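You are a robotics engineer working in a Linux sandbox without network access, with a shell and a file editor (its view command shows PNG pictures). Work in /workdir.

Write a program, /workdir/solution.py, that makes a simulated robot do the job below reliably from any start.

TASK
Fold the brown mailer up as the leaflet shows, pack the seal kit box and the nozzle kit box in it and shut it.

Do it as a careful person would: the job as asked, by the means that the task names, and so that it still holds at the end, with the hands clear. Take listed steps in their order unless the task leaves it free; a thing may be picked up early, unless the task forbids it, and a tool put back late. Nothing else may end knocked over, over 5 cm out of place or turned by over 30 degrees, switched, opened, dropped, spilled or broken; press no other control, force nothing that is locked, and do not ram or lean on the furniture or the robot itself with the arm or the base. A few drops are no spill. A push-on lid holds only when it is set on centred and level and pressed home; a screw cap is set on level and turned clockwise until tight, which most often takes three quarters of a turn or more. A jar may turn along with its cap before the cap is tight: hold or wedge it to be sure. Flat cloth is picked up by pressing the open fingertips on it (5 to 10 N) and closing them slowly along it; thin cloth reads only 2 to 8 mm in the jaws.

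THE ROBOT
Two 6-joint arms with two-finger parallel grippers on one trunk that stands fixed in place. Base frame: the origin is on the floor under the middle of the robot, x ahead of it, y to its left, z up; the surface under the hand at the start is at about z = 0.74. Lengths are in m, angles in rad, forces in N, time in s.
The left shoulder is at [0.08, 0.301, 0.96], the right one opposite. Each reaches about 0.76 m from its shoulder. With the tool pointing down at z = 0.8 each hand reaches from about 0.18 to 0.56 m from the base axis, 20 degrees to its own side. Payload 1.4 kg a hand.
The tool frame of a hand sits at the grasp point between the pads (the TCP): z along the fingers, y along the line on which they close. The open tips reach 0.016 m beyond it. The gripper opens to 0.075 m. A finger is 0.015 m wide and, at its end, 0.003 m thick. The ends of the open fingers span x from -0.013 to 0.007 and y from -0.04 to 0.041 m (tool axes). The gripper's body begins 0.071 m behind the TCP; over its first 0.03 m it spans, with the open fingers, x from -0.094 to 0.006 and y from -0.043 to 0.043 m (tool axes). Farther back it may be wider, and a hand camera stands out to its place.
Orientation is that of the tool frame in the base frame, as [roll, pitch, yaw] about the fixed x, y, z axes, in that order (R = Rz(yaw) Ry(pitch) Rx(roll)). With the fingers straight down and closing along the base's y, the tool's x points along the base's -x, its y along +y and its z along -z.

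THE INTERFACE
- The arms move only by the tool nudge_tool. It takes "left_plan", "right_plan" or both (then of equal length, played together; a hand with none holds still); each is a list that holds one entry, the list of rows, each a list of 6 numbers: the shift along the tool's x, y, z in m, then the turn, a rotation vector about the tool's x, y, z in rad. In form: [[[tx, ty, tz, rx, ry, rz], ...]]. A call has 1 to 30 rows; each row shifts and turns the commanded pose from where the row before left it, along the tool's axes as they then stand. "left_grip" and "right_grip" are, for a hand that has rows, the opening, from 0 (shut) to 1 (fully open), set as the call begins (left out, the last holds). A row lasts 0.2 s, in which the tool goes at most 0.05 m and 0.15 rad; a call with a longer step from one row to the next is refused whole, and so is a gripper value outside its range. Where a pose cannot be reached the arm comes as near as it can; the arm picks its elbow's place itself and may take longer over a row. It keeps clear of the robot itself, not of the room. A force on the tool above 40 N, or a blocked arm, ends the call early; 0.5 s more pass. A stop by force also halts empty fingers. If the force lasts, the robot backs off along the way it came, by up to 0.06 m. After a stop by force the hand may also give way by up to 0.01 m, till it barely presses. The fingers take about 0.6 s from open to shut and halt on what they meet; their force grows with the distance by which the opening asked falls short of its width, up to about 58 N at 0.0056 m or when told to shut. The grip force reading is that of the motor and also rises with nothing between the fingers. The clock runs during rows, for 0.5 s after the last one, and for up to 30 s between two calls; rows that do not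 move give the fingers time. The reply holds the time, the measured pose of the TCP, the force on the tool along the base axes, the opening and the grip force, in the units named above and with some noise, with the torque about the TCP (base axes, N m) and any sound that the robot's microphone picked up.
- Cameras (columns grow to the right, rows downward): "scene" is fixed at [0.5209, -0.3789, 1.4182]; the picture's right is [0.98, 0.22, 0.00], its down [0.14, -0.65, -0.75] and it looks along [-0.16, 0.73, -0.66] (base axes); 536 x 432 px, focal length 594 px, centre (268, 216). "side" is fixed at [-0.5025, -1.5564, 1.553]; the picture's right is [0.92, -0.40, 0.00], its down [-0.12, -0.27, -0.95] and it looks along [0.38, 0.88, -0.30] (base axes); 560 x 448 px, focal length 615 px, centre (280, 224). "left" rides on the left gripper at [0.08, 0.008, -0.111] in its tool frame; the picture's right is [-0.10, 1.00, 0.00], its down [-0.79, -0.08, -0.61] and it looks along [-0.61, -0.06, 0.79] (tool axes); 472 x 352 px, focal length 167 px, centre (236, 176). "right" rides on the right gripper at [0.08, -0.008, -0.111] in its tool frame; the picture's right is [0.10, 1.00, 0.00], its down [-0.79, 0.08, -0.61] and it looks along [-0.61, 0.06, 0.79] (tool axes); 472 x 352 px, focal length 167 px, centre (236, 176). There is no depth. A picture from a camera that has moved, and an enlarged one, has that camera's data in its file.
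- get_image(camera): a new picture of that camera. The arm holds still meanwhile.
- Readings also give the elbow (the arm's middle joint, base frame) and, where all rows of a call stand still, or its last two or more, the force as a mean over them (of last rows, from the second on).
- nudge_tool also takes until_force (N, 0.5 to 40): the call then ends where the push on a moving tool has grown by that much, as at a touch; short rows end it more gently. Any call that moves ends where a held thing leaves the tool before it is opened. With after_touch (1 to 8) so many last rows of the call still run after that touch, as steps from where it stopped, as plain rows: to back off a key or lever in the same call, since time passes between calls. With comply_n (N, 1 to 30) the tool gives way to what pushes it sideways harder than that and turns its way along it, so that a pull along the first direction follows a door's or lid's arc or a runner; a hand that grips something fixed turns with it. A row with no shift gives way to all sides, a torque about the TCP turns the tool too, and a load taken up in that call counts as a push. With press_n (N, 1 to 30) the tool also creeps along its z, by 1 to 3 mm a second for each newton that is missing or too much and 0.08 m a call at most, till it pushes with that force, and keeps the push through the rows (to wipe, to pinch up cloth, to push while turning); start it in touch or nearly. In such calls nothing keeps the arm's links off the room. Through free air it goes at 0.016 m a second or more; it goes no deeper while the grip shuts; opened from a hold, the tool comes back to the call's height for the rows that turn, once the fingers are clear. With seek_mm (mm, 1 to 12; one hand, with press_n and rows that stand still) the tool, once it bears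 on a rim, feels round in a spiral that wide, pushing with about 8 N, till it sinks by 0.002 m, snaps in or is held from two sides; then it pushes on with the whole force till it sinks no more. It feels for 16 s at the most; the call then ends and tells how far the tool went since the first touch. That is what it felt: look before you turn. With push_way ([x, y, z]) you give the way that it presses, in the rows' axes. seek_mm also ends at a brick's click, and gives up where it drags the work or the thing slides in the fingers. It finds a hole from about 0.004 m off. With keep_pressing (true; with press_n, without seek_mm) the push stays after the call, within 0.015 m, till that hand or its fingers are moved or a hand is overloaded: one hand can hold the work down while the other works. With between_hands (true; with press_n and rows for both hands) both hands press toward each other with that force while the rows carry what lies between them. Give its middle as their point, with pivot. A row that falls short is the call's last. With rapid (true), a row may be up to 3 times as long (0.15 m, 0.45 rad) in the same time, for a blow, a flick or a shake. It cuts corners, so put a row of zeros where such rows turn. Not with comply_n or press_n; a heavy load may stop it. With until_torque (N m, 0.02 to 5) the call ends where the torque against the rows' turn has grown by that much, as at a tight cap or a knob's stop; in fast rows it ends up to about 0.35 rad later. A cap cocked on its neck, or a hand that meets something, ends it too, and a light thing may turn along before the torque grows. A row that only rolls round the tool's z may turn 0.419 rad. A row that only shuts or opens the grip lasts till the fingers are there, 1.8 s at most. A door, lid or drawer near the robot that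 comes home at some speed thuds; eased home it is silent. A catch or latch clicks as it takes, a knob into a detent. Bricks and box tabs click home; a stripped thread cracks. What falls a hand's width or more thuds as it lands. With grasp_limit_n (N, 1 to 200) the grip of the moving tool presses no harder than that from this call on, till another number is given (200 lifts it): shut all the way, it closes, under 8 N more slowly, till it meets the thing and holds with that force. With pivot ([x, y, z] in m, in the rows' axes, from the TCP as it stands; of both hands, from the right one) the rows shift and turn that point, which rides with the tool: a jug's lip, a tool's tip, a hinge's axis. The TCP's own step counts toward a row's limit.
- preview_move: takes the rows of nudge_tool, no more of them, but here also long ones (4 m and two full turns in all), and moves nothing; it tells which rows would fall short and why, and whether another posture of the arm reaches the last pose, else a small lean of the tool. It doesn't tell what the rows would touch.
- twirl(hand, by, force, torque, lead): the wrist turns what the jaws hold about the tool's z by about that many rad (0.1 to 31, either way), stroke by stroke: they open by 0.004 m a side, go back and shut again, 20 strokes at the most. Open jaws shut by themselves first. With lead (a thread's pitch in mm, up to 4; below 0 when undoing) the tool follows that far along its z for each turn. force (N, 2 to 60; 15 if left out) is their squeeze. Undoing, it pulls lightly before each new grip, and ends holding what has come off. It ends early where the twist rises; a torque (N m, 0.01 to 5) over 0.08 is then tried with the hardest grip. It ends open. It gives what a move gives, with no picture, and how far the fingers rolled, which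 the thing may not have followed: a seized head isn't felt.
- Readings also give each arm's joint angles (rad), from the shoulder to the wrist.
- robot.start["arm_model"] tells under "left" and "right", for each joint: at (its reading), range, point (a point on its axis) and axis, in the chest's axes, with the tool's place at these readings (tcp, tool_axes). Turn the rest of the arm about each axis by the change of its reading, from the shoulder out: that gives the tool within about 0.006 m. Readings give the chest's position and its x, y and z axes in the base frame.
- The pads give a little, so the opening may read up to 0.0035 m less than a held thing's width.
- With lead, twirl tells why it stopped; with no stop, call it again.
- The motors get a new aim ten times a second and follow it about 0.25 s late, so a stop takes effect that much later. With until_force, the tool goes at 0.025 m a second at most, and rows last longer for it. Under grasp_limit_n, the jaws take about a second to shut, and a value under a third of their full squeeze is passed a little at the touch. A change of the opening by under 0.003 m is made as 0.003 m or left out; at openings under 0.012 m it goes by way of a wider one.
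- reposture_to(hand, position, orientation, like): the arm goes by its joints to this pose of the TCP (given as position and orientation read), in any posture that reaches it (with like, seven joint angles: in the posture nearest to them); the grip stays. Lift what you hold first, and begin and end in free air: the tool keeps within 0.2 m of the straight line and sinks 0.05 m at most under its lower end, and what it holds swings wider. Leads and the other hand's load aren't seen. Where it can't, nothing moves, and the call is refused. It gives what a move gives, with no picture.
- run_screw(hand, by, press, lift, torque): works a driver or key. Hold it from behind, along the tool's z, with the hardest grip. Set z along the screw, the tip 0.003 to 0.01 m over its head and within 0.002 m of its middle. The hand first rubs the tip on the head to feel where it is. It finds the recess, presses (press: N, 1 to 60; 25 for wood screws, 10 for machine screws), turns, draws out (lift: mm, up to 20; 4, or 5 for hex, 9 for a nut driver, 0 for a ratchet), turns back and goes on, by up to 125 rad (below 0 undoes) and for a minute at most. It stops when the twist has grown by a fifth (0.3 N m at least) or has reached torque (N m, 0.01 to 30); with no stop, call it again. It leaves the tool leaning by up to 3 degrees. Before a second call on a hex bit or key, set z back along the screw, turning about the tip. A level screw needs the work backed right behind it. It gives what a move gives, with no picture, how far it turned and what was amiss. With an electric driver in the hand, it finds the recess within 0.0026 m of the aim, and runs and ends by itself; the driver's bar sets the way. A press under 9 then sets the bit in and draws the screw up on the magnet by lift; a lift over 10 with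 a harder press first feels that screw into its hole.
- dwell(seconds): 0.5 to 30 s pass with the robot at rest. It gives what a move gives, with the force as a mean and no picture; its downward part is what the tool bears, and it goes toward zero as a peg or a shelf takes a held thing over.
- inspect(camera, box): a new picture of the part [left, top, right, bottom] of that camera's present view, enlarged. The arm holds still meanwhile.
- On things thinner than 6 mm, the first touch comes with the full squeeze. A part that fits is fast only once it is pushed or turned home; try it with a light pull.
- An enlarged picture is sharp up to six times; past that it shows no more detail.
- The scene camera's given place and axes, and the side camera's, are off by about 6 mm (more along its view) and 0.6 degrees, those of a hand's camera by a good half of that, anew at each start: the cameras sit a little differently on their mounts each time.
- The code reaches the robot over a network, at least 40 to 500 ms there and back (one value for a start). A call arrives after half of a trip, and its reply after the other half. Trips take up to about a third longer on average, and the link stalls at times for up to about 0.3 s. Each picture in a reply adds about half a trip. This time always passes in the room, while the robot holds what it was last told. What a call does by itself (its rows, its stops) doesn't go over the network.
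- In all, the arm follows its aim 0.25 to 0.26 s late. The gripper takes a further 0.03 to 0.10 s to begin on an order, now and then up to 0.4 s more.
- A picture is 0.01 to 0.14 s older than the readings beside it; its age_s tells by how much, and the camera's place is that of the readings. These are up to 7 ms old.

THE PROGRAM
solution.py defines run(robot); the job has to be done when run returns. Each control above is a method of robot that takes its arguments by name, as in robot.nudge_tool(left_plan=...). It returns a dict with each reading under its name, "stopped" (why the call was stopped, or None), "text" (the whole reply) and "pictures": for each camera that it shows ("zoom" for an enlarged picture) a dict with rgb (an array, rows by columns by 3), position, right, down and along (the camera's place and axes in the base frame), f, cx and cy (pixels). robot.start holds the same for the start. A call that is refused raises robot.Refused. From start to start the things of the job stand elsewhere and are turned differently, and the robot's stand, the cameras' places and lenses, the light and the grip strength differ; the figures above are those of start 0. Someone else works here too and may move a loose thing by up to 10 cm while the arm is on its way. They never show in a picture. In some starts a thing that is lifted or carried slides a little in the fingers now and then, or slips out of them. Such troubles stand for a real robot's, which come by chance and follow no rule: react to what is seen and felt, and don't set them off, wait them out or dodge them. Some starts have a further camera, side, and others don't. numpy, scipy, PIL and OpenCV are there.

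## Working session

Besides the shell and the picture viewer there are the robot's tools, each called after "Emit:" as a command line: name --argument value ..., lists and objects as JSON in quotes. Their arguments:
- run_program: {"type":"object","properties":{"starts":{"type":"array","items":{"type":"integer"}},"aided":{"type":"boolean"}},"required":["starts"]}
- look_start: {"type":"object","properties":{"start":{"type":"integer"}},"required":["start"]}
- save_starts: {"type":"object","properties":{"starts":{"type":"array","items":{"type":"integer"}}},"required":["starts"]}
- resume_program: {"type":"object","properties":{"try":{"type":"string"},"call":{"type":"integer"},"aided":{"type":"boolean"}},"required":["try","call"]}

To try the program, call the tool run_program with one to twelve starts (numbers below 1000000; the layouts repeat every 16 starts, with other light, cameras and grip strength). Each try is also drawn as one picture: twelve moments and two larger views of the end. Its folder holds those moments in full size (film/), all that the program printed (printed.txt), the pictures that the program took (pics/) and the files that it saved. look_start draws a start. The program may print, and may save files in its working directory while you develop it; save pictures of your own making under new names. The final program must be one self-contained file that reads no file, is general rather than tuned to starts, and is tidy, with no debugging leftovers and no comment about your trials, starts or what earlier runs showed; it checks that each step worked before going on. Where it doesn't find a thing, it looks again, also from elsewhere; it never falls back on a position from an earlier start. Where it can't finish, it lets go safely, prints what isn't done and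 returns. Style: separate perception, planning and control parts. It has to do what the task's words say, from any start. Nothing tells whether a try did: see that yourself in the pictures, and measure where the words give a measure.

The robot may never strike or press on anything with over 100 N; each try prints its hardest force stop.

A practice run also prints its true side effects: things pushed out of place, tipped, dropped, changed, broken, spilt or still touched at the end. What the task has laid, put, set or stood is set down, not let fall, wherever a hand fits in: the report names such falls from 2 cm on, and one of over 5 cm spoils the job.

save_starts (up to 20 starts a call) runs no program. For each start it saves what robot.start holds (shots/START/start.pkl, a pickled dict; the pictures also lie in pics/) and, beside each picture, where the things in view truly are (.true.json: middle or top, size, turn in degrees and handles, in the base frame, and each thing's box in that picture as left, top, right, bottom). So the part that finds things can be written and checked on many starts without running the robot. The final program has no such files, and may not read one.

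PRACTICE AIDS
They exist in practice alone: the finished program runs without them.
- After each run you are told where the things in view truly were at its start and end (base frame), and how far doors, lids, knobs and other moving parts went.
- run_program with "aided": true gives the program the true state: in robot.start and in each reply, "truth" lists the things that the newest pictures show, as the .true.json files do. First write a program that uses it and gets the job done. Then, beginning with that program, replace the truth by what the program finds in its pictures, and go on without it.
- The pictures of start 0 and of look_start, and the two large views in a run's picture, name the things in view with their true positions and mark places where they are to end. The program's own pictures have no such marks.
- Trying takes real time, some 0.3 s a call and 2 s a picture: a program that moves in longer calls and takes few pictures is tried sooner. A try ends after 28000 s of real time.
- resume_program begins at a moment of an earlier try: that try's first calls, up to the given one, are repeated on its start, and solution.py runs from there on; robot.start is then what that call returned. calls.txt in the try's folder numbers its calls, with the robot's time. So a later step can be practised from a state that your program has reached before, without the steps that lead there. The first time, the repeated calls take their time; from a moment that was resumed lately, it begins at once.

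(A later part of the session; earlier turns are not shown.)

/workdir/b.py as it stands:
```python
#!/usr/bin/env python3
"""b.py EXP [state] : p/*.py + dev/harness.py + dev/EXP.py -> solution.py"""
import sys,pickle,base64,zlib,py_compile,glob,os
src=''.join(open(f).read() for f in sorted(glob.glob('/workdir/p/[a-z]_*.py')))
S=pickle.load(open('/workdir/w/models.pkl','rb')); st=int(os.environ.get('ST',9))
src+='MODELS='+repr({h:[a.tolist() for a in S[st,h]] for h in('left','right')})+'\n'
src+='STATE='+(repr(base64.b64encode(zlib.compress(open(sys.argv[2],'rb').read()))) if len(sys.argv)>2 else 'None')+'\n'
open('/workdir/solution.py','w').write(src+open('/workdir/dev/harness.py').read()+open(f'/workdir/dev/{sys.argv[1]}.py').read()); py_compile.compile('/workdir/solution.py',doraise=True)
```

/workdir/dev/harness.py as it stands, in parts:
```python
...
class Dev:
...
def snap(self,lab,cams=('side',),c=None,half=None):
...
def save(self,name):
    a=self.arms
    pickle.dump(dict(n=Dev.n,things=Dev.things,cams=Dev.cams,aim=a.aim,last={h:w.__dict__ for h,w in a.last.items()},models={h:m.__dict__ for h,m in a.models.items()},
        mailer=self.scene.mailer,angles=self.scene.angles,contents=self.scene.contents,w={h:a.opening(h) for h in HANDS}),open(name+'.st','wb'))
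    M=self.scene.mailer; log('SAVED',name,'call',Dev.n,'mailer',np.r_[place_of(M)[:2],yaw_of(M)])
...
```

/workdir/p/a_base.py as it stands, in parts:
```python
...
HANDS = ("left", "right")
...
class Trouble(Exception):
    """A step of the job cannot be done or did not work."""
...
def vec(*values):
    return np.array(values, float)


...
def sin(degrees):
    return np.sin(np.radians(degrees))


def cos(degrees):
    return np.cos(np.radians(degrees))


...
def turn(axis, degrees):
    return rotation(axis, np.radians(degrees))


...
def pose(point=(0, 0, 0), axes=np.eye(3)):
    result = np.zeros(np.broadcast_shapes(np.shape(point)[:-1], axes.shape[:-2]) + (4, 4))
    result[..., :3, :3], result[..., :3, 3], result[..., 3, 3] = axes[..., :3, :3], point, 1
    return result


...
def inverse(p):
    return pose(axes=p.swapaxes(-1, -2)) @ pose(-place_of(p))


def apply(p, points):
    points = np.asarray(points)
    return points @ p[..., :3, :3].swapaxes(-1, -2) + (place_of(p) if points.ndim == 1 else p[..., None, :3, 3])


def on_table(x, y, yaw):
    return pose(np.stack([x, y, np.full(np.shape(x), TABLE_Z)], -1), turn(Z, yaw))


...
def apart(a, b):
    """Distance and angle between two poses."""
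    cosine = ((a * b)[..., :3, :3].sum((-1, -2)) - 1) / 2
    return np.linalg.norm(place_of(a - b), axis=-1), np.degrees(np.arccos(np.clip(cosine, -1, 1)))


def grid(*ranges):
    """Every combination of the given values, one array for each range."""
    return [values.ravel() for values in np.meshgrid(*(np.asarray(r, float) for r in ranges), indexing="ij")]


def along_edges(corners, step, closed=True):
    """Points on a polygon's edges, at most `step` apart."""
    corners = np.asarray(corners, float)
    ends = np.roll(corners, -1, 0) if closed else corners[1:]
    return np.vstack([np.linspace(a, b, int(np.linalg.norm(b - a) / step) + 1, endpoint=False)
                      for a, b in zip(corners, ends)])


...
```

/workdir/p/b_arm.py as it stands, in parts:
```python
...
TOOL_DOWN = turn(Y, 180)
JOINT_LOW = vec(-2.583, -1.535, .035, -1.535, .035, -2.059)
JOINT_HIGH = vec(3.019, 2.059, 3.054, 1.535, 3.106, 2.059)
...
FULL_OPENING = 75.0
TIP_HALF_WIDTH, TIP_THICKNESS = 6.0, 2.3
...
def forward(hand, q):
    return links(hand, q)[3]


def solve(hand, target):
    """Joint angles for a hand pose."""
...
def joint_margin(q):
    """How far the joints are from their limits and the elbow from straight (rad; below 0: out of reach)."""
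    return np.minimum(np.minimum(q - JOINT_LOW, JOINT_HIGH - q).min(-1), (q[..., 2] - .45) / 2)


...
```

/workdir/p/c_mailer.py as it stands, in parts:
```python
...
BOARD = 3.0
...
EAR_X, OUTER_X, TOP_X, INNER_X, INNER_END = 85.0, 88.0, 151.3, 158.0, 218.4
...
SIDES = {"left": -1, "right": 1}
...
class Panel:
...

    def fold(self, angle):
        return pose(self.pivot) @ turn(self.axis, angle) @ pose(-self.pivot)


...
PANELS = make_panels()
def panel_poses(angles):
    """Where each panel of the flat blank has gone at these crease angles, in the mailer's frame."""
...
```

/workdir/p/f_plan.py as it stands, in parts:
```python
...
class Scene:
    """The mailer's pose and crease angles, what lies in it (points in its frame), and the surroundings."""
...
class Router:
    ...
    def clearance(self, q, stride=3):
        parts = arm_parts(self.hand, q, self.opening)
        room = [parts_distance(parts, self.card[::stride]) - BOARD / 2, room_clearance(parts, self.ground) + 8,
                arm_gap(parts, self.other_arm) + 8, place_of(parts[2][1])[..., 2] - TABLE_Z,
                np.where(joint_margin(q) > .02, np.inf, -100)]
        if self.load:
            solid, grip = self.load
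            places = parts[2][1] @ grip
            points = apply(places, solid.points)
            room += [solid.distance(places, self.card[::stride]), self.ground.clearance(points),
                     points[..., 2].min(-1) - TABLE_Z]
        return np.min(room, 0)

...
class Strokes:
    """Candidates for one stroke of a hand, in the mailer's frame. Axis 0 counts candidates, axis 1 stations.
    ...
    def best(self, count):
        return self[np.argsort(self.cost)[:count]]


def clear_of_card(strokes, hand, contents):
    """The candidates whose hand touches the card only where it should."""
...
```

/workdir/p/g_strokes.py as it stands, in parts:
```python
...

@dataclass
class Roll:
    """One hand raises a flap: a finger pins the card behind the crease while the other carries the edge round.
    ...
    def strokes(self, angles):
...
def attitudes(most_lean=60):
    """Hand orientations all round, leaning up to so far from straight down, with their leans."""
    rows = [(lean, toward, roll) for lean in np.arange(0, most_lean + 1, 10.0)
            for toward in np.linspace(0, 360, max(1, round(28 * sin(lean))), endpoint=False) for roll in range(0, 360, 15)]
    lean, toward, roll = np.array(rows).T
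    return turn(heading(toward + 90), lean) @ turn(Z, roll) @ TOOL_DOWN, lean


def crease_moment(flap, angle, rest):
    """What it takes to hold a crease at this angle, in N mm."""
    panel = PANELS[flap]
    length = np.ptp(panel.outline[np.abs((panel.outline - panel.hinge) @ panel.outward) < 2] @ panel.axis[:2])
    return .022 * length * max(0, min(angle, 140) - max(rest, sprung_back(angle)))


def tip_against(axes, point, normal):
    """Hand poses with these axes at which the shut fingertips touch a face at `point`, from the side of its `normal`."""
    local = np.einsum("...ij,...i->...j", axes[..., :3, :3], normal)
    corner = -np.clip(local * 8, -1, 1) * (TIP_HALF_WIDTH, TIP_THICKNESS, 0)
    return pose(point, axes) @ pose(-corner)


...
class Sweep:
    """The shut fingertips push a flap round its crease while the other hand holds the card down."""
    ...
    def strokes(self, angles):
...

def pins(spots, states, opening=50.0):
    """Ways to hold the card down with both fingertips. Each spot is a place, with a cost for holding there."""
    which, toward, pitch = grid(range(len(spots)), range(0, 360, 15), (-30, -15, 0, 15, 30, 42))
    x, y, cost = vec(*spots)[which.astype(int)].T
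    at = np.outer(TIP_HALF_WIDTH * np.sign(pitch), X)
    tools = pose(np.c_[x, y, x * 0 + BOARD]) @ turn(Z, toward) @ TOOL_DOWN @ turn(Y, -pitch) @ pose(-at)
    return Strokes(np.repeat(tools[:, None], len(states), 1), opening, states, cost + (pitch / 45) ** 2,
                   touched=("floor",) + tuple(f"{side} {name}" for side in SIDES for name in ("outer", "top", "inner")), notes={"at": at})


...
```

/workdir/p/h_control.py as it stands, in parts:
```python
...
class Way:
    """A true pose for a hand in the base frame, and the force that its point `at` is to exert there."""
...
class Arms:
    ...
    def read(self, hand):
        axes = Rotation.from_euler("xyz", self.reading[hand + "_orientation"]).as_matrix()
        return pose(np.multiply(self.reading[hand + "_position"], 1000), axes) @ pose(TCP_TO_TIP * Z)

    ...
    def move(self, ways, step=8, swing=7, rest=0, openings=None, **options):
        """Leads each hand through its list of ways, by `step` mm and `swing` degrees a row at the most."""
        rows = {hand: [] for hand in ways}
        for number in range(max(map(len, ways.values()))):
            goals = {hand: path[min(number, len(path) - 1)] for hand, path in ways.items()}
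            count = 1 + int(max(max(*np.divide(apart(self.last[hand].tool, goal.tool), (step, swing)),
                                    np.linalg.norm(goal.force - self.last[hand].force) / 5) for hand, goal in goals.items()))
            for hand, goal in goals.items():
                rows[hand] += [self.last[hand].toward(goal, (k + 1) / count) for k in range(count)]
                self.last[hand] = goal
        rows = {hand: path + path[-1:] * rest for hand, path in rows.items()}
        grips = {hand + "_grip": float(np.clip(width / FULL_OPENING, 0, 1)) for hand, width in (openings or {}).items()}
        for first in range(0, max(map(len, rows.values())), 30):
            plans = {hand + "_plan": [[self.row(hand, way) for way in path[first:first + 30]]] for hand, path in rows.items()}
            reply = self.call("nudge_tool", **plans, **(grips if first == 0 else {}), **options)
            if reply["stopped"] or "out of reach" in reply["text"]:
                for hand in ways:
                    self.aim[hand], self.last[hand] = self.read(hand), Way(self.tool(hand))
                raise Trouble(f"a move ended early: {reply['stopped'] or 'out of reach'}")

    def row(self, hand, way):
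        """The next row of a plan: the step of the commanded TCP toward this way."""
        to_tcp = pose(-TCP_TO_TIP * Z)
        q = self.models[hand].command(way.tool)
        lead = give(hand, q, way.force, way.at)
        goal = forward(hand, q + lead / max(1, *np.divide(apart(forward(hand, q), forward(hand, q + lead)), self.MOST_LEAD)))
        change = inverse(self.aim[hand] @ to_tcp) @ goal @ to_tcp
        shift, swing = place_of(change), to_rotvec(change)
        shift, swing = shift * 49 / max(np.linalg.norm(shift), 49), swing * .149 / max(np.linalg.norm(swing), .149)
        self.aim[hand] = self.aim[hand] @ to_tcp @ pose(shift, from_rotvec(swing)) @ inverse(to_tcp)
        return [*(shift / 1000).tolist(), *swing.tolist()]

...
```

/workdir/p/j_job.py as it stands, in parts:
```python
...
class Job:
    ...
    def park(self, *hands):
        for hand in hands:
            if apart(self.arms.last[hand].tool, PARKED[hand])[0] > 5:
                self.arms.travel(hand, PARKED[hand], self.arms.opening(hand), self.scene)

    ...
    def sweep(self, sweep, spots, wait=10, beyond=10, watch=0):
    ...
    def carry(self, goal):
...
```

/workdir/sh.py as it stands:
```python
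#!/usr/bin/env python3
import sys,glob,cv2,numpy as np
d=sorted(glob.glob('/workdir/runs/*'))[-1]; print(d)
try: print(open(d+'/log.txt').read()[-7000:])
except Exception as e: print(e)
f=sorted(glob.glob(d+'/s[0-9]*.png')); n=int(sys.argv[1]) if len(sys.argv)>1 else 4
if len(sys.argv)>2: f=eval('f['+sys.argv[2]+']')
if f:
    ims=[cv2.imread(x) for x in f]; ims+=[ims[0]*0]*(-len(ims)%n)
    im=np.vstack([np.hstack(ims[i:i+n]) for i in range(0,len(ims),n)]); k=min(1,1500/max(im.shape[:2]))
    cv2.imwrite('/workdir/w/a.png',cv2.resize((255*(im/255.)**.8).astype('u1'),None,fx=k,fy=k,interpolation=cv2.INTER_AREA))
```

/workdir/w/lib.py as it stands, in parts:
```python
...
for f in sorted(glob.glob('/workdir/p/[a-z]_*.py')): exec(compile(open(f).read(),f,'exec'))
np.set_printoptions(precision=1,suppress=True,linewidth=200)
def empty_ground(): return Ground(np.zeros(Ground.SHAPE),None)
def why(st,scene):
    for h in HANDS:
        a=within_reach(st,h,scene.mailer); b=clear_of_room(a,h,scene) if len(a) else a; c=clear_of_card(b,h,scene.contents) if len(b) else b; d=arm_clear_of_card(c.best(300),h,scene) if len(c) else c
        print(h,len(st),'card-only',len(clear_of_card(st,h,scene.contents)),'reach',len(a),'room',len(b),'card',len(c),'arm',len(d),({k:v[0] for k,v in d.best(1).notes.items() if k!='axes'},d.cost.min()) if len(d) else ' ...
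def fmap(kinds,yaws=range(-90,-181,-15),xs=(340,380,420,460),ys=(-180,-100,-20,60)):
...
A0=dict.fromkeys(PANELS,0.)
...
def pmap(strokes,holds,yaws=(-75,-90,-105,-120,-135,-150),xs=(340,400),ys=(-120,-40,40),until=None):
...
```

```bash
cd /workdir; cat > w/u3.py <<'E'
exec(open('/workdir/w/lib.py').read())
A={**A0,'front':80,'back':78,'right front ear':85}
name='right back ear'; s=1
st=Sweep(name,((s*120,66),(s*120,76)),0,140,(0,.2,.35,.5,.7)).strokes(A)
sc=Scene(on_table(395,-10,-90),A,empty_ground())
why(st,sc)
c=clear_of_card(st,'right',np.zeros((0,3))).best(25)
for k in range(len(c)):
    T=c.tools[k]; q=solve('right',sc.mailer@T)
    print(c.notes['spot'][k],c.notes['follow'][k],'z',T[1,:3,2].round(2),'x',T[1,:3,0].round(2),'cost %.2f'%c.cost[k],'margin',joint_margin(q).round(2).min())
E
sed -i 's/precision=1/precision=2/' w/lib.py; time python3 w/u3.py 2>&1 | sed 's/np.float64//g'
```

```text
left 1380 card-only 149 reach 0 room 0 card 0 arm 0 
right 1380 card-only 145 reach 82 room 58 card 11 arm 11 ({'spot': array([120.,  66.]), 'follow': (0.5)}, (1.3285083799823318))
[120.  66.] 0.5 z [-0.63 -0.43 -0.64] x [ 0.17 -0.89  0.43] cost 0.39 margin -0.21
[120.  66.] 0.5 z [-0.63 -0.43 -0.64] x [-0.04 -0.81  0.58] cost 0.44 margin -0.21
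[120.  66.] 0.5 z [-0.49 -0.41 -0.77] x [-0.53 -0.56  0.64] cost 0.45 margin -0.35
[120.  66.] 0.7 z [-0.28 -0.71 -0.64] x [-0.13 -0.64  0.76] cost 0.55 margin -0.46
[120.  66.] 0.35 z [-0.43 -0.75 -0.5 ] x [-0.87  0.5  -0.  ] cost 0.56 margin -1.05
[120.  76.] 0.7 z [-0.28 -0.71 -0.64] x [-0.37 -0.54  0.76] cost 0.59 margin -0.63
[120.  66.] 0.7 z [-0.48 -0.6  -0.64] x [ 0.17 -0.78  0.6 ] cost 0.69 margin -0.36
[120.  66.] 0.5 z [-0.63 -0.43 -0.64] x [-0.23 -0.68  0.69] cost 0.76 margin -0.21
[120.  66.] 0.35 z [-0.73 -0.23 -0.64] x [-0.25 -0.79  0.56] cost 0.82 margin 0.25
[120.  76.] 0.5 z [-0.22 -0.84 -0.5 ] x [-0.97  0.12  0.22] cost 0.92 margin -1.02
[120.  76.] 0.35 z [-0.43 -0.75 -0.5 ] x [-0.9   0.37  0.22] cost 0.93 margin -0.82
[120.  66.] 0.5 z [-0.61 -0.61 -0.5 ] x [ 0.44 -0.79  0.43] cost 0.93 margin -0.45
[120.  66.] 0.5 z [-0.63 -0.43 -0.64] x [-0.42 -0.51  0.75] cost 0.96 margin -0.37
[120.  76.] 0.7 z [-0.61 -0.61 -0.5 ] x [ 0.59 -0.77  0.22] cost 0.96 margin -0.48
[120.  66.] 0.35 z [-0.73 -0.23 -0.64] x [-0.08 -0.91  0.41] cost 0.98 margin 0.23
[120.  76.] 0.5 z [-0.75 -0.43 -0.5 ] x [ 0.22 -0.88  0.43] cost 0.99 margin -0.31
[120.  66.] 0.5 z [-0.73 -0.23 -0.64] x [ 0.1  -0.97  0.23] cost 1.02 margin 0.22
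[120.  66.] 0.7 z [-0.49 -0.41 -0.77] x [-0.11 -0.84  0.53] cost 1.04 margin -0.37
[120.  76.] 0.7 z [-0.63 -0.43 -0.64] x [ 0.36 -0.9   0.25] cost 1.14 margin -0.23
[120.  76.] 0.7 z [-0.63 -0.43 -0.64] x [ 0.17 -0.89  0.43] cost 1.14 margin -0.23
[120.  66.] 0.5 z [-0.22 -0.84 -0.5 ] x [-0.97  0.12  0.22] cost 1.16 margin -1.02
[120.  66.] 0.5 z [-0.22 -0.84 -0.5 ] x [-0.97  0.26  0.  ] cost 1.16 margin -0.84
[120.  76.] 0.5 z [-0.63 -0.43 -0.64] x [-0.04 -0.81  0.58] cost 1.16 margin -0.23
[120.  66.] 0.35 z [-0.43 -0.75 -0.5 ] x [-0.9   0.37  0.22] cost 1.17 margin -0.83
[120.  76.] 0.5 z [-0.48 -0.6  -0.64] x [-0.49 -0.43  0.76] cost 1.17 margin -0.39
real	0m2.178s
user	0m1.540s
sys	0m0.116s
```

```bash
cd /workdir; python3 - <<'E'
import re
s=open('p/g_strokes.py').read()
a=s.index('def tip_against'); b=s.index('@dataclass\nclass Hoist')
new='''SHANK = np.vstack([along_edges([(x0, y * TIP_THICKNESS, 0), (x1, y * 7.5, -31), (x2, y * 16, -63)], 3.5, False)
                   for x0, x1, x2 in ((6.3, 6.3, 6.3), (-6, -31, -63)) for y in (1, -1)])


@dataclass
class Sweep:
    """The shut fingers push a flap round its crease from behind while the other hand holds the card down."""
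    flap: str
    spots: tuple            # where the fingertips push, as points of the flat blank
    start: float
    end: float
    follows: tuple = (0, .2, .4, .6)     # by what part of the flap's angle the hand may turn along

    def tool(self, notes, angles, angle, gap=0.0):
        panel, place = PANELS[self.flap], panel_poses({**angles, self.flap: angle})[self.flap]
        axes = pose(axes=inverse(place) @ turn(place[:3, :3] @ panel.axis, notes["follow"] * (angle - self.start)) @ notes["axes"])
        shank = apply(axes, SHANK)
        depth = np.where(panel.covers(shank[..., :2] + notes["spot"][..., None, :]), shank[..., 2], 0).max(-1)
        return place @ pose(np.concatenate([notes["spot"], -(depth + gap)[..., None]], -1), axes)

    def force(self, notes, angles, angle):
        panel = PANELS[self.flap]
        lever = (notes["spot"] - panel.hinge) @ panel.outward
        return crease_moment(self.flap, angle, self.start) / lever * panel_poses({**angles, self.flap: angle})[self.flap][:3, 2]

    def strokes(self, angles):
        axes, _ = attitudes()
        which, spot, follow = grid(range(len(axes)), range(len(self.spots)), self.follows)
        notes = {"axes": axes[which.astype(int)], "spot": vec(*self.spots)[spot.astype(int)], "follow": follow}
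        stations = [(self.start, 8)] + [(angle, 0) for angle in np.linspace(self.start, self.end, 5)]
        states = [{**angles, self.flap: angle} for angle, _ in stations]
        places = [panel_poses(state)[self.flap] for state in states]
        slant = np.array([(turn(place[:3, :3] @ PANELS[self.flap].axis, follow * (angle - self.start)) @ notes["axes"])[:, :3, 2] @ place[:3, 2]
                          - sin(np.interp(angle, (0, 110), (-25, 12))) for (angle, _), place in zip(stations, places)])
        notes = {name: values[slant.min(0) > 0] for name, values in notes.items()}
        tools = np.stack([self.tool(notes, angles, *station) for station in stations], 1)
        return Strokes(tools, 0, states, (1 + tools[:, :, 2, 2]).mean(1) + .2 * spot[slant.min(0) > 0] + .5 * notes["follow"],
                       held=(self.flap,), notes=notes)


'''
open('p/g_strokes.py','w').write(s[:a]+new+s[b:])
s=open('p/c_mailer.py').read()
s=s.replace('''    def fold(self, angle):''','''    def covers(self, points):
        """Whether these points of the flat blank lie within the panel's hull."""
        sides = ConvexHull(self.outline).equations
        return (points @ sides[:, :2].T + sides[:, 2] < 0).all(-1)

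    def fold(self, angle):''')
open('p/c_mailer.py','w').write(s)
s=open('p/h_control.py').read()
s=s.replace('''        goal = forward(hand, q + lead / max(1, *np.divide(apart(forward(hand, q), forward(hand, q + lead)), self.MOST_LEAD)))
''','''        lead /= max(1, *np.divide(apart(forward(hand, q), forward(hand, q + lead)), self.MOST_LEAD))
        goal = forward(hand, np.clip(q + lead, JOINT_LOW + (.02, .02, .3, .02, .02, .02), JOINT_HIGH - .02))
''')
s=s.replace('''            if reply["stopped"] or "out of reach" in reply["text"]:
                for hand in ways:
                    self.aim[hand], self.last[hand] = self.read(hand), Way(self.tool(hand))
                raise Trouble(f"a move ended early: {reply['stopped'] or 'out of reach'}")
''','''            for hand in ways:
                if reply["stopped"] or f"{hand} hand out of reach" in reply["text"]:
                    self.aim[hand] = self.read(hand)
                if reply["stopped"]:
                    self.last[hand] = Way(self.tool(hand))
            if reply["stopped"]:
                raise Trouble(f"a move ended early: {reply['stopped']}")
''')
open('p/h_control.py','w').write(s)
s=open('p/f_plan.py').read()
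s=s.replace('joint_margin(q) > .02','joint_margin(q) > .05')
open('p/f_plan.py','w').write(s)
E
cat > w/u3.py <<'E'
exec(open('/workdir/w/lib.py').read())
import time
A={**A0,'front':80,'back':78}
for name in('right front ear','right back ear'):
    s=1; t=-1 if 'front' in name else 1; t0=time.time()
    st=Sweep(name,((s*120,68*t),(s*120,78*t)),0,140).strokes(A); print(len(st),time.time()-t0)
    spots=[(-s*x,yy,x/200) for x in(0,40,70) for yy in(-15,0)]+[(-s*120,-10,.8)]
    pmap(st,pins(spots,st.states[1::2]),yaws=(-30,-45,-60,-75,-90,-105,-120,-135,-150),xs=(340,400,440))
    A[name]=85
E
time python3 w/u3.py 2>&1 | sed 's/np.float64//g'
```

```text
4128 0.2159721851348877
yaw   [(340, -120), (400, -120), (440, -120), (340, -40), (400, -40), (440, -40), (340, 40), (400, 40), (440, 40)] [1553, 1524, 222, 229]
  -30 r0.8 r1.3 r1.8 r1.2 r1.3 r1.7 r0.8 r1.6  .  
  -45 r0.6 r0.8 r1.1 r0.6 r0.6 r1.0 r0.7 r0.6 r1.0
  -60 r0.6 r0.8 r0.6 r0.6 r0.6 r0.6 r0.6 r0.6 r0.8
  -75 r0.6 r0.7 r0.6 r0.6 r0.6 r0.6 r0.6 r0.8 r0.6
  -90 r0.6 r0.7 r0.7 r0.9 r0.6 r0.9 r0.7 r0.7 r0.6
 -105 r0.8 r0.8 r0.9 r0.9 r0.9 r0.8 r1.0 r0.9 r0.9
 -120  .   r1.0 r1.0  .   r1.0 r1.0  .   r1.0 r1.0
 -135  .   r1.1 r1.1  .   r1.0 r1.0  .   r1.0 r1.0
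 -150  .   r1.3 r1.2  .   r1.3 r1.1  .   r1.3 r1.0
4176 0.16381096839904785
yaw   [(340, -120), (400, -120), (440, -120), (340, -40), (400, -40), (440, -40), (340, 40), (400, 40), (440, 40)] [621, 612, 221, 223]
  -30 r1.6  .    .   r2.2  .    .   r4.1  .    .  
  -45 r1.2 r1.9  .   r1.1 r2.2  .   r1.2  .    .  
  -60 r1.0 r1.0 r1.4 r1.0 r1.0 r1.5 r1.0 r1.2  .  
  -75 r1.0 r1.0 r1.0 r1.0 r1.0 r0.9 r1.0 r0.9 r0.9
  -90 r0.9 r1.0 r1.0 r1.0 r1.0 r1.0 r1.2 r1.0 r1.2
 -105 r1.0 r1.1 r1.3 r1.5 r1.3 r1.2 r1.3 r1.1 r1.1
 -120 r1.7 r1.4 r1.5 r2.6 r1.2 r1.3 r1.4 r1.2 r1.2
 -135  .   r2.7 r1.6 r3.2 r1.5 r1.5 r2.5 r1.0 r1.0
 -150  .   r3.1 r2.0  .   r2.7 r1.6  .   r1.5 r1.2
real	0m39.097s
user	0m36.375s
sys	0m1.148s
```

```bash
cd /workdir; cat > dev/e3.py <<'E'
def main(j):
    Dev.c,Dev.half=(0,0,60),150
    j.carry(on_table(400,-10,-90)); j.save('carried')
    for name in ('left front ear','right front ear','left back ear','right back ear'):
        s=SIDES[name.split()[0]]; y=-1 if 'front' in name else 1
        spots=[(-s*x,yy,x/200) for x in(0,40,70) for yy in(-15,0)]+[(-s*120,-10,.8)]
        j.sweep(Sweep(name,((s*120,68*y),(s*120,78*y)),0,140),spots)
    j.park(*HANDS); j.snap('ears',('side','scene')); j.save('ears')
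E
./b.py e3 runs/032_start9/back.st && time ./dry.py
```

```text
carry left {'x': -28.0, 'flip': -1.0, 'pitch': 0.0} [0.1]
SAVED carried call 120 mailer [400. -10. -90.]
   options left 269 [0.1] 88
   options right 0 [] 0
sweep left front ear left [-120.  -68.] 0.0 z [ 0.6  0.2 -0.8] x [ 0.7 -0.6  0.4] [0.2] hold [ 34.2 -15.    4.6] [ 1.  -0.  -0.3] [0.7]
   options left 0 [] 0
   options right 267 [0.] 55
sweep right front ear right [120. -68.] 0.0 z [-0.6  0.2 -0.8] x [-0.7 -0.6  0.4] [0.2] hold [-34.2 -15.    4.6] [-1.   0.  -0.3] [0.6]
   options left 70 [0.7] 57
   options right 0 [] 0
sweep left back ear left [-120.   78.] 0.2 z [ 0.6  0.2 -0.8] x [ 0.6 -0.7  0.3] [0.7] hold [115.  -12.9   4.6] [-0.8 -0.5  0.3] [0.9]
   options left 0 [] 0
   options right 27 [0.7] 46
sweep right back ear right [120.  78.] 0.2 z [-0.6  0.2 -0.8] x [-0.6 -0.7  0.3] [0.7] hold [-114.4  -11.5    4.6] [ 0.9 -0.3  0.3] [0.9]
SAVED ears call 208 mailer [400. -10. -90.]
took 17.27

real	0m18.040s
user	0m15.068s
sys	0m1.046s
```

Emit:
resume_program --try "runs/032_start9" --call 106 --aided true

```text
start 9: the program ran to its end; ended at 392 s after 77 calls; force stops 0; side effects: none; picture: runs/034_start9/film.png
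truly, at the start (base frame, m): brown mailer middle [0.389, -0.088, 0.741], turned -99.0 degrees; seal kit box middle [0.572, 0.161, 0.75], turned -174.0 degrees; brown mailer inside top [0.393, -0.089, 0.743], turned -99.0 degrees; nozzle kit box middle [0.255, -0.316, 0.75], turned -52.0 degrees; brown mailer right wall top middle [0.365, -0.241, 0.741], turned to -0.0 degrees (shut 90.0, open 0.0); brown mailer right inner wall middle [0.36, -0.275, 0.741], turned to -0.0 degrees (shut 90.0, open 0.0); brown mailer right front ear middle [0.292, -0.182, 0.741], turned to -0.0 degrees (shut 90.0, open 0.0); brown mailer right outer wall middle [0.371, -0.207, 0.741], turned to -0.0 degrees (shut 90.0, open 0.0); brown mailer right back ear middle [0.453, -0.207, 0.741], turned to 0.0 degrees (shut 90.0, open 0.0); brown mailer front wall middle [0.308, -0.075, 0.741], turned to 0.0 degrees (shut 90.0, open 0.0); inlet valve middle [0.182, -0.37, 0.753], turned -135.0 degrees; inlet valve middle [0.224, -0.412, 0.753], turned -110.0 degrees; brown mailer back wall middle [0.471, -0.101, 0.741], turned to -0.0 degrees (shut 90.0, open 0.0); inlet valve middle [0.267, -0.455, 0.753], turned -85.0 degrees; brown mailer right lid wing middle [0.536, -0.213, 0.741], turned to 0.0 degrees (shut 90.0, open 0.0); brown mailer left front ear middle [0.325, 0.031, 0.741], turned to -0.0 degrees (shut 90.0, open 0.0)
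truly, at the end (base frame, m): brown mailer middle [0.406, -0.013, 0.741], turned -91.0 degrees; seal kit box middle [0.574, 0.173, 0.75], turned 173.0 degrees; brown mailer inside top [0.41, -0.013, 0.743], turned -91.0 degrees; nozzle kit box middle [0.255, -0.316, 0.75], turned -52.0 degrees; brown mailer right front ear middle [0.364, -0.097, 0.777], turned to 92.1 degrees (shut 90.0, open 0.0); brown mailer left outer wall middle [0.407, 0.107, 0.742], turned to 0.0 degrees (shut 90.0, open 0.0); brown mailer left back ear middle [0.453, 0.073, 0.779], turned to 85.1 degrees (shut 90.0, open 0.0); brown mailer left wall top middle [0.408, 0.142, 0.742], turned to 0.0 degrees (shut 90.0, open 0.0); brown mailer right outer wall middle [0.404, -0.133, 0.742], turned to 0.1 degrees (shut 90.0, open 0.0); brown mailer left front ear middle [0.366, 0.072, 0.777], turned to 90.7 degrees (shut 90.0, open 0.0); brown mailer left inner wall middle [0.408, 0.175, 0.742], turned to -0.0 degrees (shut 90.0, open 0.0); brown mailer front wall middle [0.344, -0.013, 0.771], turned to 70.3 degrees (shut 90.0, open 0.0); brown mailer right back ear middle [0.47, -0.122, 0.768], turned to -0.8 degrees (shut 90.0, open 0.0); brown mailer right wall top middle [0.404, -0.168, 0.742], turned to -0.1 degrees (shut 90.0, open 0.0); brown mailer back wall middle [0.472, -0.014, 0.769], turned to 61.9 degrees (shut 90.0, open 0.0); brown mailer left lid wing middle [0.511, 0.085, 0.841], turned to 0.2 degrees (shut 90.0, open 0.0)
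truly, parts that move: brown mailer right wall top turns from 90 (shut) to 0 (open) degrees: -0 at the start, -0.1 to -0 on the way, -0.1 at the end; brown mailer right inner wall turns from 90 (shut) to 0 (open) degrees: -0 at the start, -0.1 to -0 on the way, -0 at the end; brown mailer right front ear turns from 90 (shut) to 0 (open) degrees: -0 at the start, -0.9 to 154.5 on the way, 92.1 at the end; brown mailer right outer wall turns from 90 (shut) to 0 (open) degrees: -0 at the start, -0 to 0.1 on the way, 0.1 at the end; brown mailer right back ear turns from 90 (shut) to 0 (open) degrees: 0 at the start, -0.9 to 0 on the way, -0.8 at the end; brown mailer front wall turns from 90 (shut) to 0 (open) degrees: 0 at the start, 0 to 79.8 on the way, 70.3 at the end; brown mailer back wall turns from 90 (shut) to 0 (open) degrees: -0 at the start, -0 to 82.7 on the way, 61.9 at the end; brown mailer right lid wing turns from 90 (shut) to 0 (open) degrees: 0 at the start, 0 to 0.3 on the way, 0.2 at the end
```

```bash
cd /workdir; ./sh.py 4
```

```text
/workdir/runs/034_start9
carry left {'x': -28.0, 'flip': -1.0, 'pitch': 0.0} [0.1]
[114] gripped L [-28.6 -57.3  42.3] err[-0.6  1.   2.3] F[-0.3 -0.6  0.7] w2.9
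[117] carried L [-29.7 -64.4  75.8] err[-1.7  0.8 -3.6] F[ 0.1  0.1 -2.3] w25.8
       dM=[ 3.4  5.3 -0.7] tilt=0 front=79 back=75 lid=1 lbe=-1 tuck=-5
SAVED carried call 120 mailer [405.3 -13.4 -90.7]
   options left 285 [0.] 187
   options right 0 [] 0
sweep left front ear left [-120.  -68.] 0.0 z [ 0.5  0.2 -0.9] x [-0.2 -0.9 -0.3] [0.1] hold [64.2  0.   4.6] [ 1.  -0.  -0.3] [0.5]
[130] ready L [-120.7  -90.7   13.2] err[-0.7 -2.2  1.9] F[-1.5 -0.8  0.4] w0.0 R [67.4 -1.   2.9] err[ 3.2 -1.  -1.7] F[ 1.  -1.4 14.1] w49.9
[133] held L [-58.7 -36.8  22.1] err[-0.1 -6.  -0.1] F[-0.2 -0.1  1.2] w0.0 R [67.4 -0.9  2.9] err[ 3.2 -0.9 -1.7] F[ 0.4 -0.6 13.5] w49.9
       dM=[-0.   0.1  0. ] tilt=0 lfe=152 front=74 back=75 lbe=-1
[137] released L [-101.8  -21.    22.2] err[ 0.5  1.2 -1.7] F[ 2.1  2.5 -1.9] w0.0 R [67.4 -1.2  2.9] err[ 3.2 -0.9 -1.7] F[ 0.5 -1.1 13.3] w49.9
       dM=[-0.  0. -0.] tilt=0 lfe=91 lbe=-1 back=75 front=74
   options left 0 [] 0
   options right 293 [0.] 134
sweep right front ear right [120. -68.] 0.0 z [-0.5  0.  -0.9] x [-0.8 -0.5  0.4] [0.1] hold [-34.4  -1.5   4.6] [-0.9  0.2 -0.3] [0.5]
[152] ready L [-35.4  -3.6   2. ] err[-1.  -2.1 -2.5] F[-0.1 -0.5 12.9] w50.3 R [120.4 -76.1  11.2] err[ 0.4  0.5 -0.3] F[ 0.8 -2.2  0.7] w0.0
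[154] held L [-35.4  -3.6   2. ] err[-1.  -2.1 -2.5] F[-1.  -0.9 12. ] w50.3 R [ 57.5 -40.   23.3] err[-0.8 -6.7 -0.6] F[-0.4  2.2 -0.1] w0.0
       dM=[-0.1  0.1  0. ] tilt=0 rfe=154 lfe=91 front=70 back=75 lbe=-1
[158] released L [-35.3  -3.8   1.9] err[-0.9 -2.2 -2.6] F[ 0.1 -1.5 13.5] w50.3 R [103.5 -24.1  24.1] err[-0.7  0.4 -2.3] F[-1.8 -2.8  1. ] w0.0
       dM=[-0.  0. -0.] tilt=0 rfe=92 lfe=91 back=75 front=70 lbe=-1
   options left 101 [0.6] 161
   options right 0 [] 0
sweep left back ear left [-120.   68.] 0.2 z [ 0.8  0.2 -0.5] x [ 0.1 -1.  -0.2] [0.7] hold [ 65.  -12.1   4.6] [ 0.8 -0.5 -0.3] [0.5]
[173] ready L [-120.8   79.5   15.9] err[-0.8  1.6  4.5] F[-1.1 -0.1  1.4] w0.0 R [ 65.9 -13.7   3. ] err[ 0.9 -1.6 -1.6] F[-0.1 -1.5 13.7] w50.1
[175] held L [-57.3  39.9  27.1] err[-0.6  4.4  4.1] F[-1.3 -0.9  0.5] w0.0 R [ 65.9 -13.6   3. ] err[ 0.9 -1.5 -1.6] F[ 1.  -1.7 13.9] w50.1
       dM=[-0.1  0.3 -0.1] tilt=0 lbe=143 rfe=92 lfe=91 back=62 front=70
[179] released L [-103.1   24.1   28.2] err[-0.1  0.6  2. ] F[ 2.   1.7 -1.3] w0.0 R [ 66.  -13.8   3. ] err[ 1.  -1.5 -1.6] F[ 0.4 -0.9 13.3] w50.1
       dM=[-0.  0. -0.] tilt=0 rfe=92 lbe=85 lfe=91 front=70 back=62
   options left 0 [] 0
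   options right 0 [] 0
ABORT the arms cannot make the stroke together
[181] abort L [-103.    24.    27.9] err[-0.1  0.5  1.7] F[ 0.4 -0.9 -0.1] w0.0 R [ 65.6 -14.2  11. ] err[ 0.6 -1.9 -3.6] F[ 0.5 -1.1 -2.1] w50.1
       dM=[0. 0. 0.] tilt=0 rfe=92 lbe=85 lfe=91 front=70 back=62
took 133.58
```

View /workdir/w/a.png

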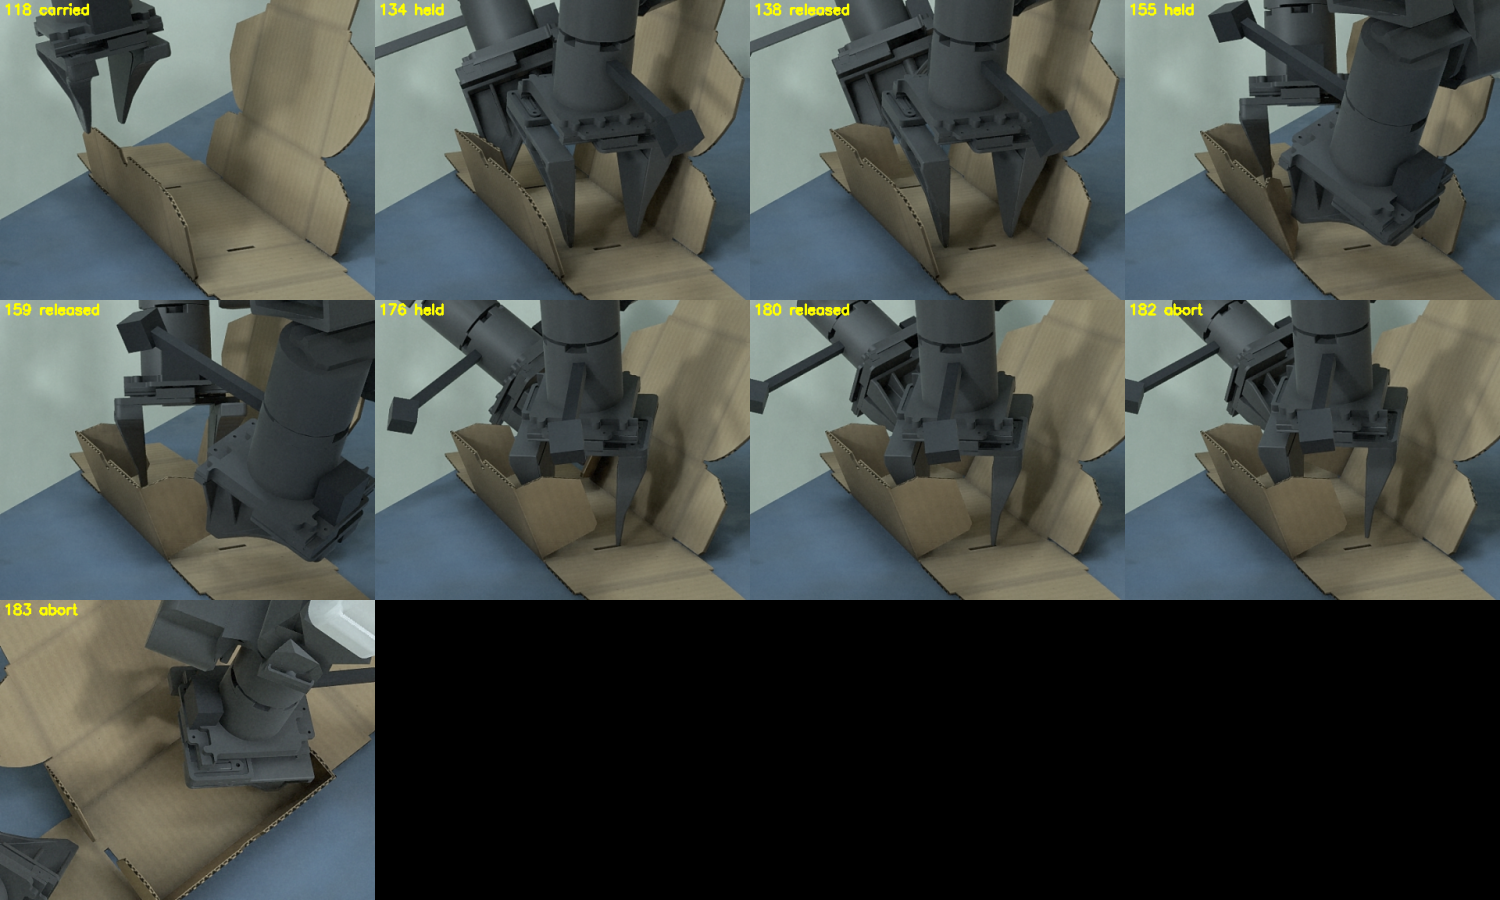

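```bash
cd /workdir
python3 - <<'E'
s=open('/workdir/p/g_strokes.py').read()
a=s.index('SHANK = np.vstack'); b=s.index('@dataclass\nclass Sweep')
s=s[:a]+'''def shank(pad, back):
    """Points along the edges of the lower part of the fingers; pad and back scale a finger's thickness along y."""
    return np.vstack([along_edges([(x0, y * TIP_THICKNESS, 0), (x1, y * 7.5, -31), (x2, y * 16, -63)], 3.5, False)
                      for x0, x1, x2 in ((6.3, 6.3, 6.3), (-6, -31, -63)) for y in (pad, back)])


def from_behind(flap, place, axes, spot, points, gap=0.0):
    """Poses with these axes at which the points just touch the outer face of a panel, their origin behind `spot`."""
    axes = pose(axes=inverse(place) @ axes)
    points = points @ axes[..., :3, :3].swapaxes(-1, -2)
    depth = np.where(PANELS[flap].covers(points[..., :2] + spot[..., None, :]), points[..., 2], 0).max(-1)
    return place @ pose(np.concatenate([spot, -(depth + gap)[..., None]], -1), axes)


'''+s[b:]
a=s.index("        axes = pose(axes=inverse(place) @ turn(place"); b=s.index("    def force(self, notes, angles, angle):")
s=s[:a]+'''        axes = turn(place[:3, :3] @ panel.axis, notes["follow"] * (angle - self.start)) @ notes["axes"]
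        return from_behind(self.flap, place, axes, notes["spot"], shank(1, -1), gap)

'''+s[b:]
a=s.index('def pins(')
s=s[:a]+'''@dataclass
class Wrap:
    """One finger scoops a side up by its inner wall and folds that over; the other backs the outer wall for the pinch."""
    side: str
    angles: dict
    REACH = 40              # how far from its crease the inner wall is pushed

    def stations(self):
        """Angle of the outer wall, fold of the inner wall against it, the hand's lean, and its opening unless that follows."""
        rest = self.angles[self.side + " top"] + self.angles[self.side + " inner"]
        return [(0, rest, 52, 0), (6, max(rest, 30), 52, 0), (15, max(rest, 33), 50, 12), (25, max(rest, 36), 48, 26),
                (37, max(rest, 39), 46, 40), (50, max(rest, 42), 45, 54), (65, 48, 45, 66), (80, 56, 45, 75), (90, 72, 45, None),
                (90, 90, 40, None), (90, 105, 34, None), (90, 120, 27, None), (90, 135, 20, None), (90, 150, 12, None),
                (90, 165, 6, None), (90, 180, 0, None)]

    def state(self, station):
        return {**self.angles, self.side + " outer": station[0], self.side + " top": station[1] / 2, self.side + " inner": station[1] / 2}

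    def tool(self, notes, station):
        """The hand's pose and opening."""
        s, (_, _, lean, opening), flip = SIDES[self.side], station, np.asarray(notes["flip"])
        axes = turn(Y, s * lean) @ turn(Z, 90 * s * flip) @ TOOL_DOWN @ turn(Y, notes["pitch"])
        spot = np.stack([np.full(flip.shape, s * (INNER_X + self.REACH)), notes["y"]], -1)
        finger = shank(0, 1) * np.stack([flip ** 0, flip, flip ** 0], -1)[..., None, :]
        tool = from_behind(self.side + " inner", panel_poses(self.state(station))[self.side + " inner"], axes, spot, finger)
        if opening is None:
            opening = np.minimum((OUTER_X + BOARD / 2 - s * tool[..., 0, 3]) / cos(lean), FULL_OPENING)
        return tool @ pose(np.multiply.outer(-flip * opening / 2, Y)), opening + 0 * flip

    def force(self, station):
        outer, fold = station[:2]
        return turn(PANELS[self.side + " outer"].axis, min(outer + fold / 2, 120))[:3, 2] * min(outer / 30, 1.3)

    def strokes(self):
        notes = dict(zip(("y", "flip", "pitch"), grid((-24, -12, 0, 12), (1, -1), range(-40, 41, 10))))
        stations = self.stations()
        stations = stations[:2] + stations[3::2]
        tools, openings = (np.stack(part, 1) for part in zip(*(self.tool(notes, station) for station in stations)))
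        tools = np.concatenate([pose(30 * SIDES[self.side] * X + 4 * Z) @ tools[:, :1], tools], 1)
        return Strokes(tools, np.c_[openings[:, 0], openings], [self.state(station) for station in stations[:1] + stations],
                       (notes["pitch"] / 35) ** 2 + (notes["y"] / 30) ** 2,
                       held=tuple(f"{self.side} {name}" for name in ("outer", "top", "inner", "front ear", "back ear")), notes=notes)


'''+s[a:]
open('/workdir/p/g_strokes.py','w').write(s)
E
cat > w/u4.py <<'E'
exec(open('/workdir/w/lib.py').read())
A={**A0,'front':78,'back':76,**{f'{s} {n} ear':88 for s in SIDES for n in('front','back')}}
R=Roll('right inner',60.4,(-30,-20,20,30),40,70,('right outer','right top','right inner'))
print('roll, ears in'); fmap([R.strokes(A)],yaws=range(-60,-181,-15),ys=(-100,-20,60))
R=Roll('left inner',60.4,(-30,-20,20,30),40,70,('left outer','left top','left inner'))
print('roll left, ears in'); fmap([R.strokes(A)],yaws=range(-90,-181,-15),ys=(-100,-20,60))
A.update({'right top':12,'right inner':12})
W=Wrap('right',A); st=W.strokes()
n={'y':np.array(0.),'flip':np.array(1.),'pitch':np.array(0.)}
for f in(1.,-1.):
  n['flip']=np.array(f)
  for S in W.stations()[::1 if f>0 else 5]:
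    T,w=W.tool(n,S); print(S,apply(T,(0,f*w/2,0)),apply(T,(0,-f*w/2,0)),w.round(1))
c=clear_of_card(st,'right',np.zeros((0,3))); print([tuple(int(v[k]) for v in c.notes.values()) for k in range(len(c))])
spots=[(-x,yy,0) for x in(20,45,70) for yy in(-15,0)]+[(-120,-10,.8)]
pmap(st,pins(spots,st.states[1::3]),yaws=(-45,-60,-75,-90,-105,-120,-135),xs=(340,400,440))
E
time python3 w/u4.py 2>&1 | sed 's/np.float64//g'
```

```text
roll, ears in
yaw   y=-100              | y=-20               | y=60                (340, 380, 420, 460)
  -60  .    .    .    .   |  .    .    .    .   |  .    .    .    .  
  -75  .    .    .    .   |  .    .    .    .   |  .   l3.1 l3.6  .  
  -90  .    .    .    .   |  .   l4.1  .    .   |  .    .    .    .  
 -105  .    .    .    .   |  .    .    .    .   |  .    .   r4.5  .  
 -120  .    .    .    .   |  .    .    .   r3.0 |  .    .    .   r3.6
 -135  .    .    .   r3.7 |  .    .    .   r4.3 |  .    .    .    .  
 -150  .    .    .    .   |  .    .    .    .   |  .    .    .    .  
 -165  .    .    .    .   |  .    .    .    .   |  .    .    .    .  
 -180  .    .    .    .   |  .    .    .    .   |  .    .    .   l3.8
roll left, ears in
yaw   y=-100              | y=-20               | y=60                (340, 380, 420, 460)
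  -90  .    .    .    .   |  .   r4.2  .    .   |  .    .    .    .  
 -105  .   r3.1 r3.4 r3.8 |  .    .    .    .   |  .    .    .    .  
 -120 r3.2  .    .    .   |  .    .    .    .   |  .    .    .    .  
 -135  .    .    .    .   |  .    .    .    .   |  .    .    .    .  
 -150  .    .    .    .   |  .    .    .    .   |  .    .    .    .  
 -165  .    .    .    .   |  .    .    .    .   | l3.8 l3.8 l3.7  .  
 -180  .    .    .    .   | l3.7 l3.6  .    .   | l3.0 l3.2  .    .  
(0, 24, 52, 0) [199.88   0.     6.84] [199.88   0.     6.84] 0.0
(6, 30, 52, 0) [194.26   0.    27.57] [194.26   0.    27.57] 0.0
(15, 33, 50, 12) [184.84   0.    48.21] [192.56  -0.    39.02] 12.0
(25, 36, 48, 26) [172.88   0.    66.02] [190.27  -0.    46.7 ] 26.0
(37, 39, 46, 40) [155.28   0.    83.16] [183.06  -0.    54.39] 40.0
(50, 42, 45, 54) [132.54   0.    96.41] [170.72  -0.    58.22] 54.0
(65, 48, 45, 66) [101.41   0.   103.31] [148.08  -0.    56.64] 66.0
(80, 56, 45, 75) [69.19  0.   99.08] [122.22  -0.    46.04] 75.0
(90, 72, 45, None) [46.48  0.   84.01] [89.5  -0.   40.99] 60.8
(90, 90, 40, None) [43.26  0.   71.04] [89.5  -0.   32.24] 60.4
(90, 105, 34, None) [43.66  0.   59.97] [89.5  -0.   29.05] 55.3
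(90, 120, 27, None) [46.81  0.   49.45] [89.5 -0.  27.7] 47.9
(90, 135, 20, None) [52.47  0.   40.14] [89.5  -0.   26.66] 39.4
(90, 150, 12, None) [60.23  0.   32.64] [89.5  -0.   26.42] 29.9
(90, 165, 6, None) [69.56  0.   27.43] [89.5  -0.   25.33] 20.1
(90, 180, 0, None) [79.8  0.  24.8] [89.5 -0.  24.8] 9.7
(0, 24, 52, 0) [199.88   0.     6.84] [199.88   0.     6.84] 0.0
(50, 42, 45, 54) [132.54   0.    96.41] [170.72   0.    58.22] 54.0
(90, 105, 34, None) [43.66  0.   59.97] [89.5   0.   29.05] 55.3
(90, 180, 0, None) [79.8  0.  24.8] [89.5  0.  24.8] 9.7
[(-24, 1, -30), (-24, 1, -20), (-24, 1, -10), (-24, 1, 0), (-12, 1, -40), (-12, 1, -30), (-12, 1, -20), (-12, 1, -10), (0, 1, -40), (0, 1, -30), (0, 1, -20), (0, -1, 10), (12, 1, -40), (12, 1, -30), (12, 1, -20)]
yaw   [(340, -120), (400, -120), (440, -120), (340, -40), (400, -40), (440, -40), (340, 40), (400, 40), (440, 40)] [15, 15, 126, 127]
  -45  .    .    .   r3.7  .    .   r2.7 r4.0  .  
  -60 r2.0 r3.1 r4.5 r1.6 r1.8 r3.0 r1.6 r1.8 r2.0
  -75 r1.6 r1.4 r1.3 r1.4 r1.2 r1.0 r1.3 r1.2 r0.9
  -90 r1.2 r1.2 r0.9 r1.3 r1.2 r1.1 r1.1 r1.1 r1.0
 -105  .   r2.0 r1.0  .   r2.0 r0.8  .   r1.7 r0.7
 -120  .    .    .    .    .    .    .    .    .  
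 -135  .    .    .    .    .    .    .    .    .  
real	0m6.267s
user	0m5.443s
sys	0m0.262s
```

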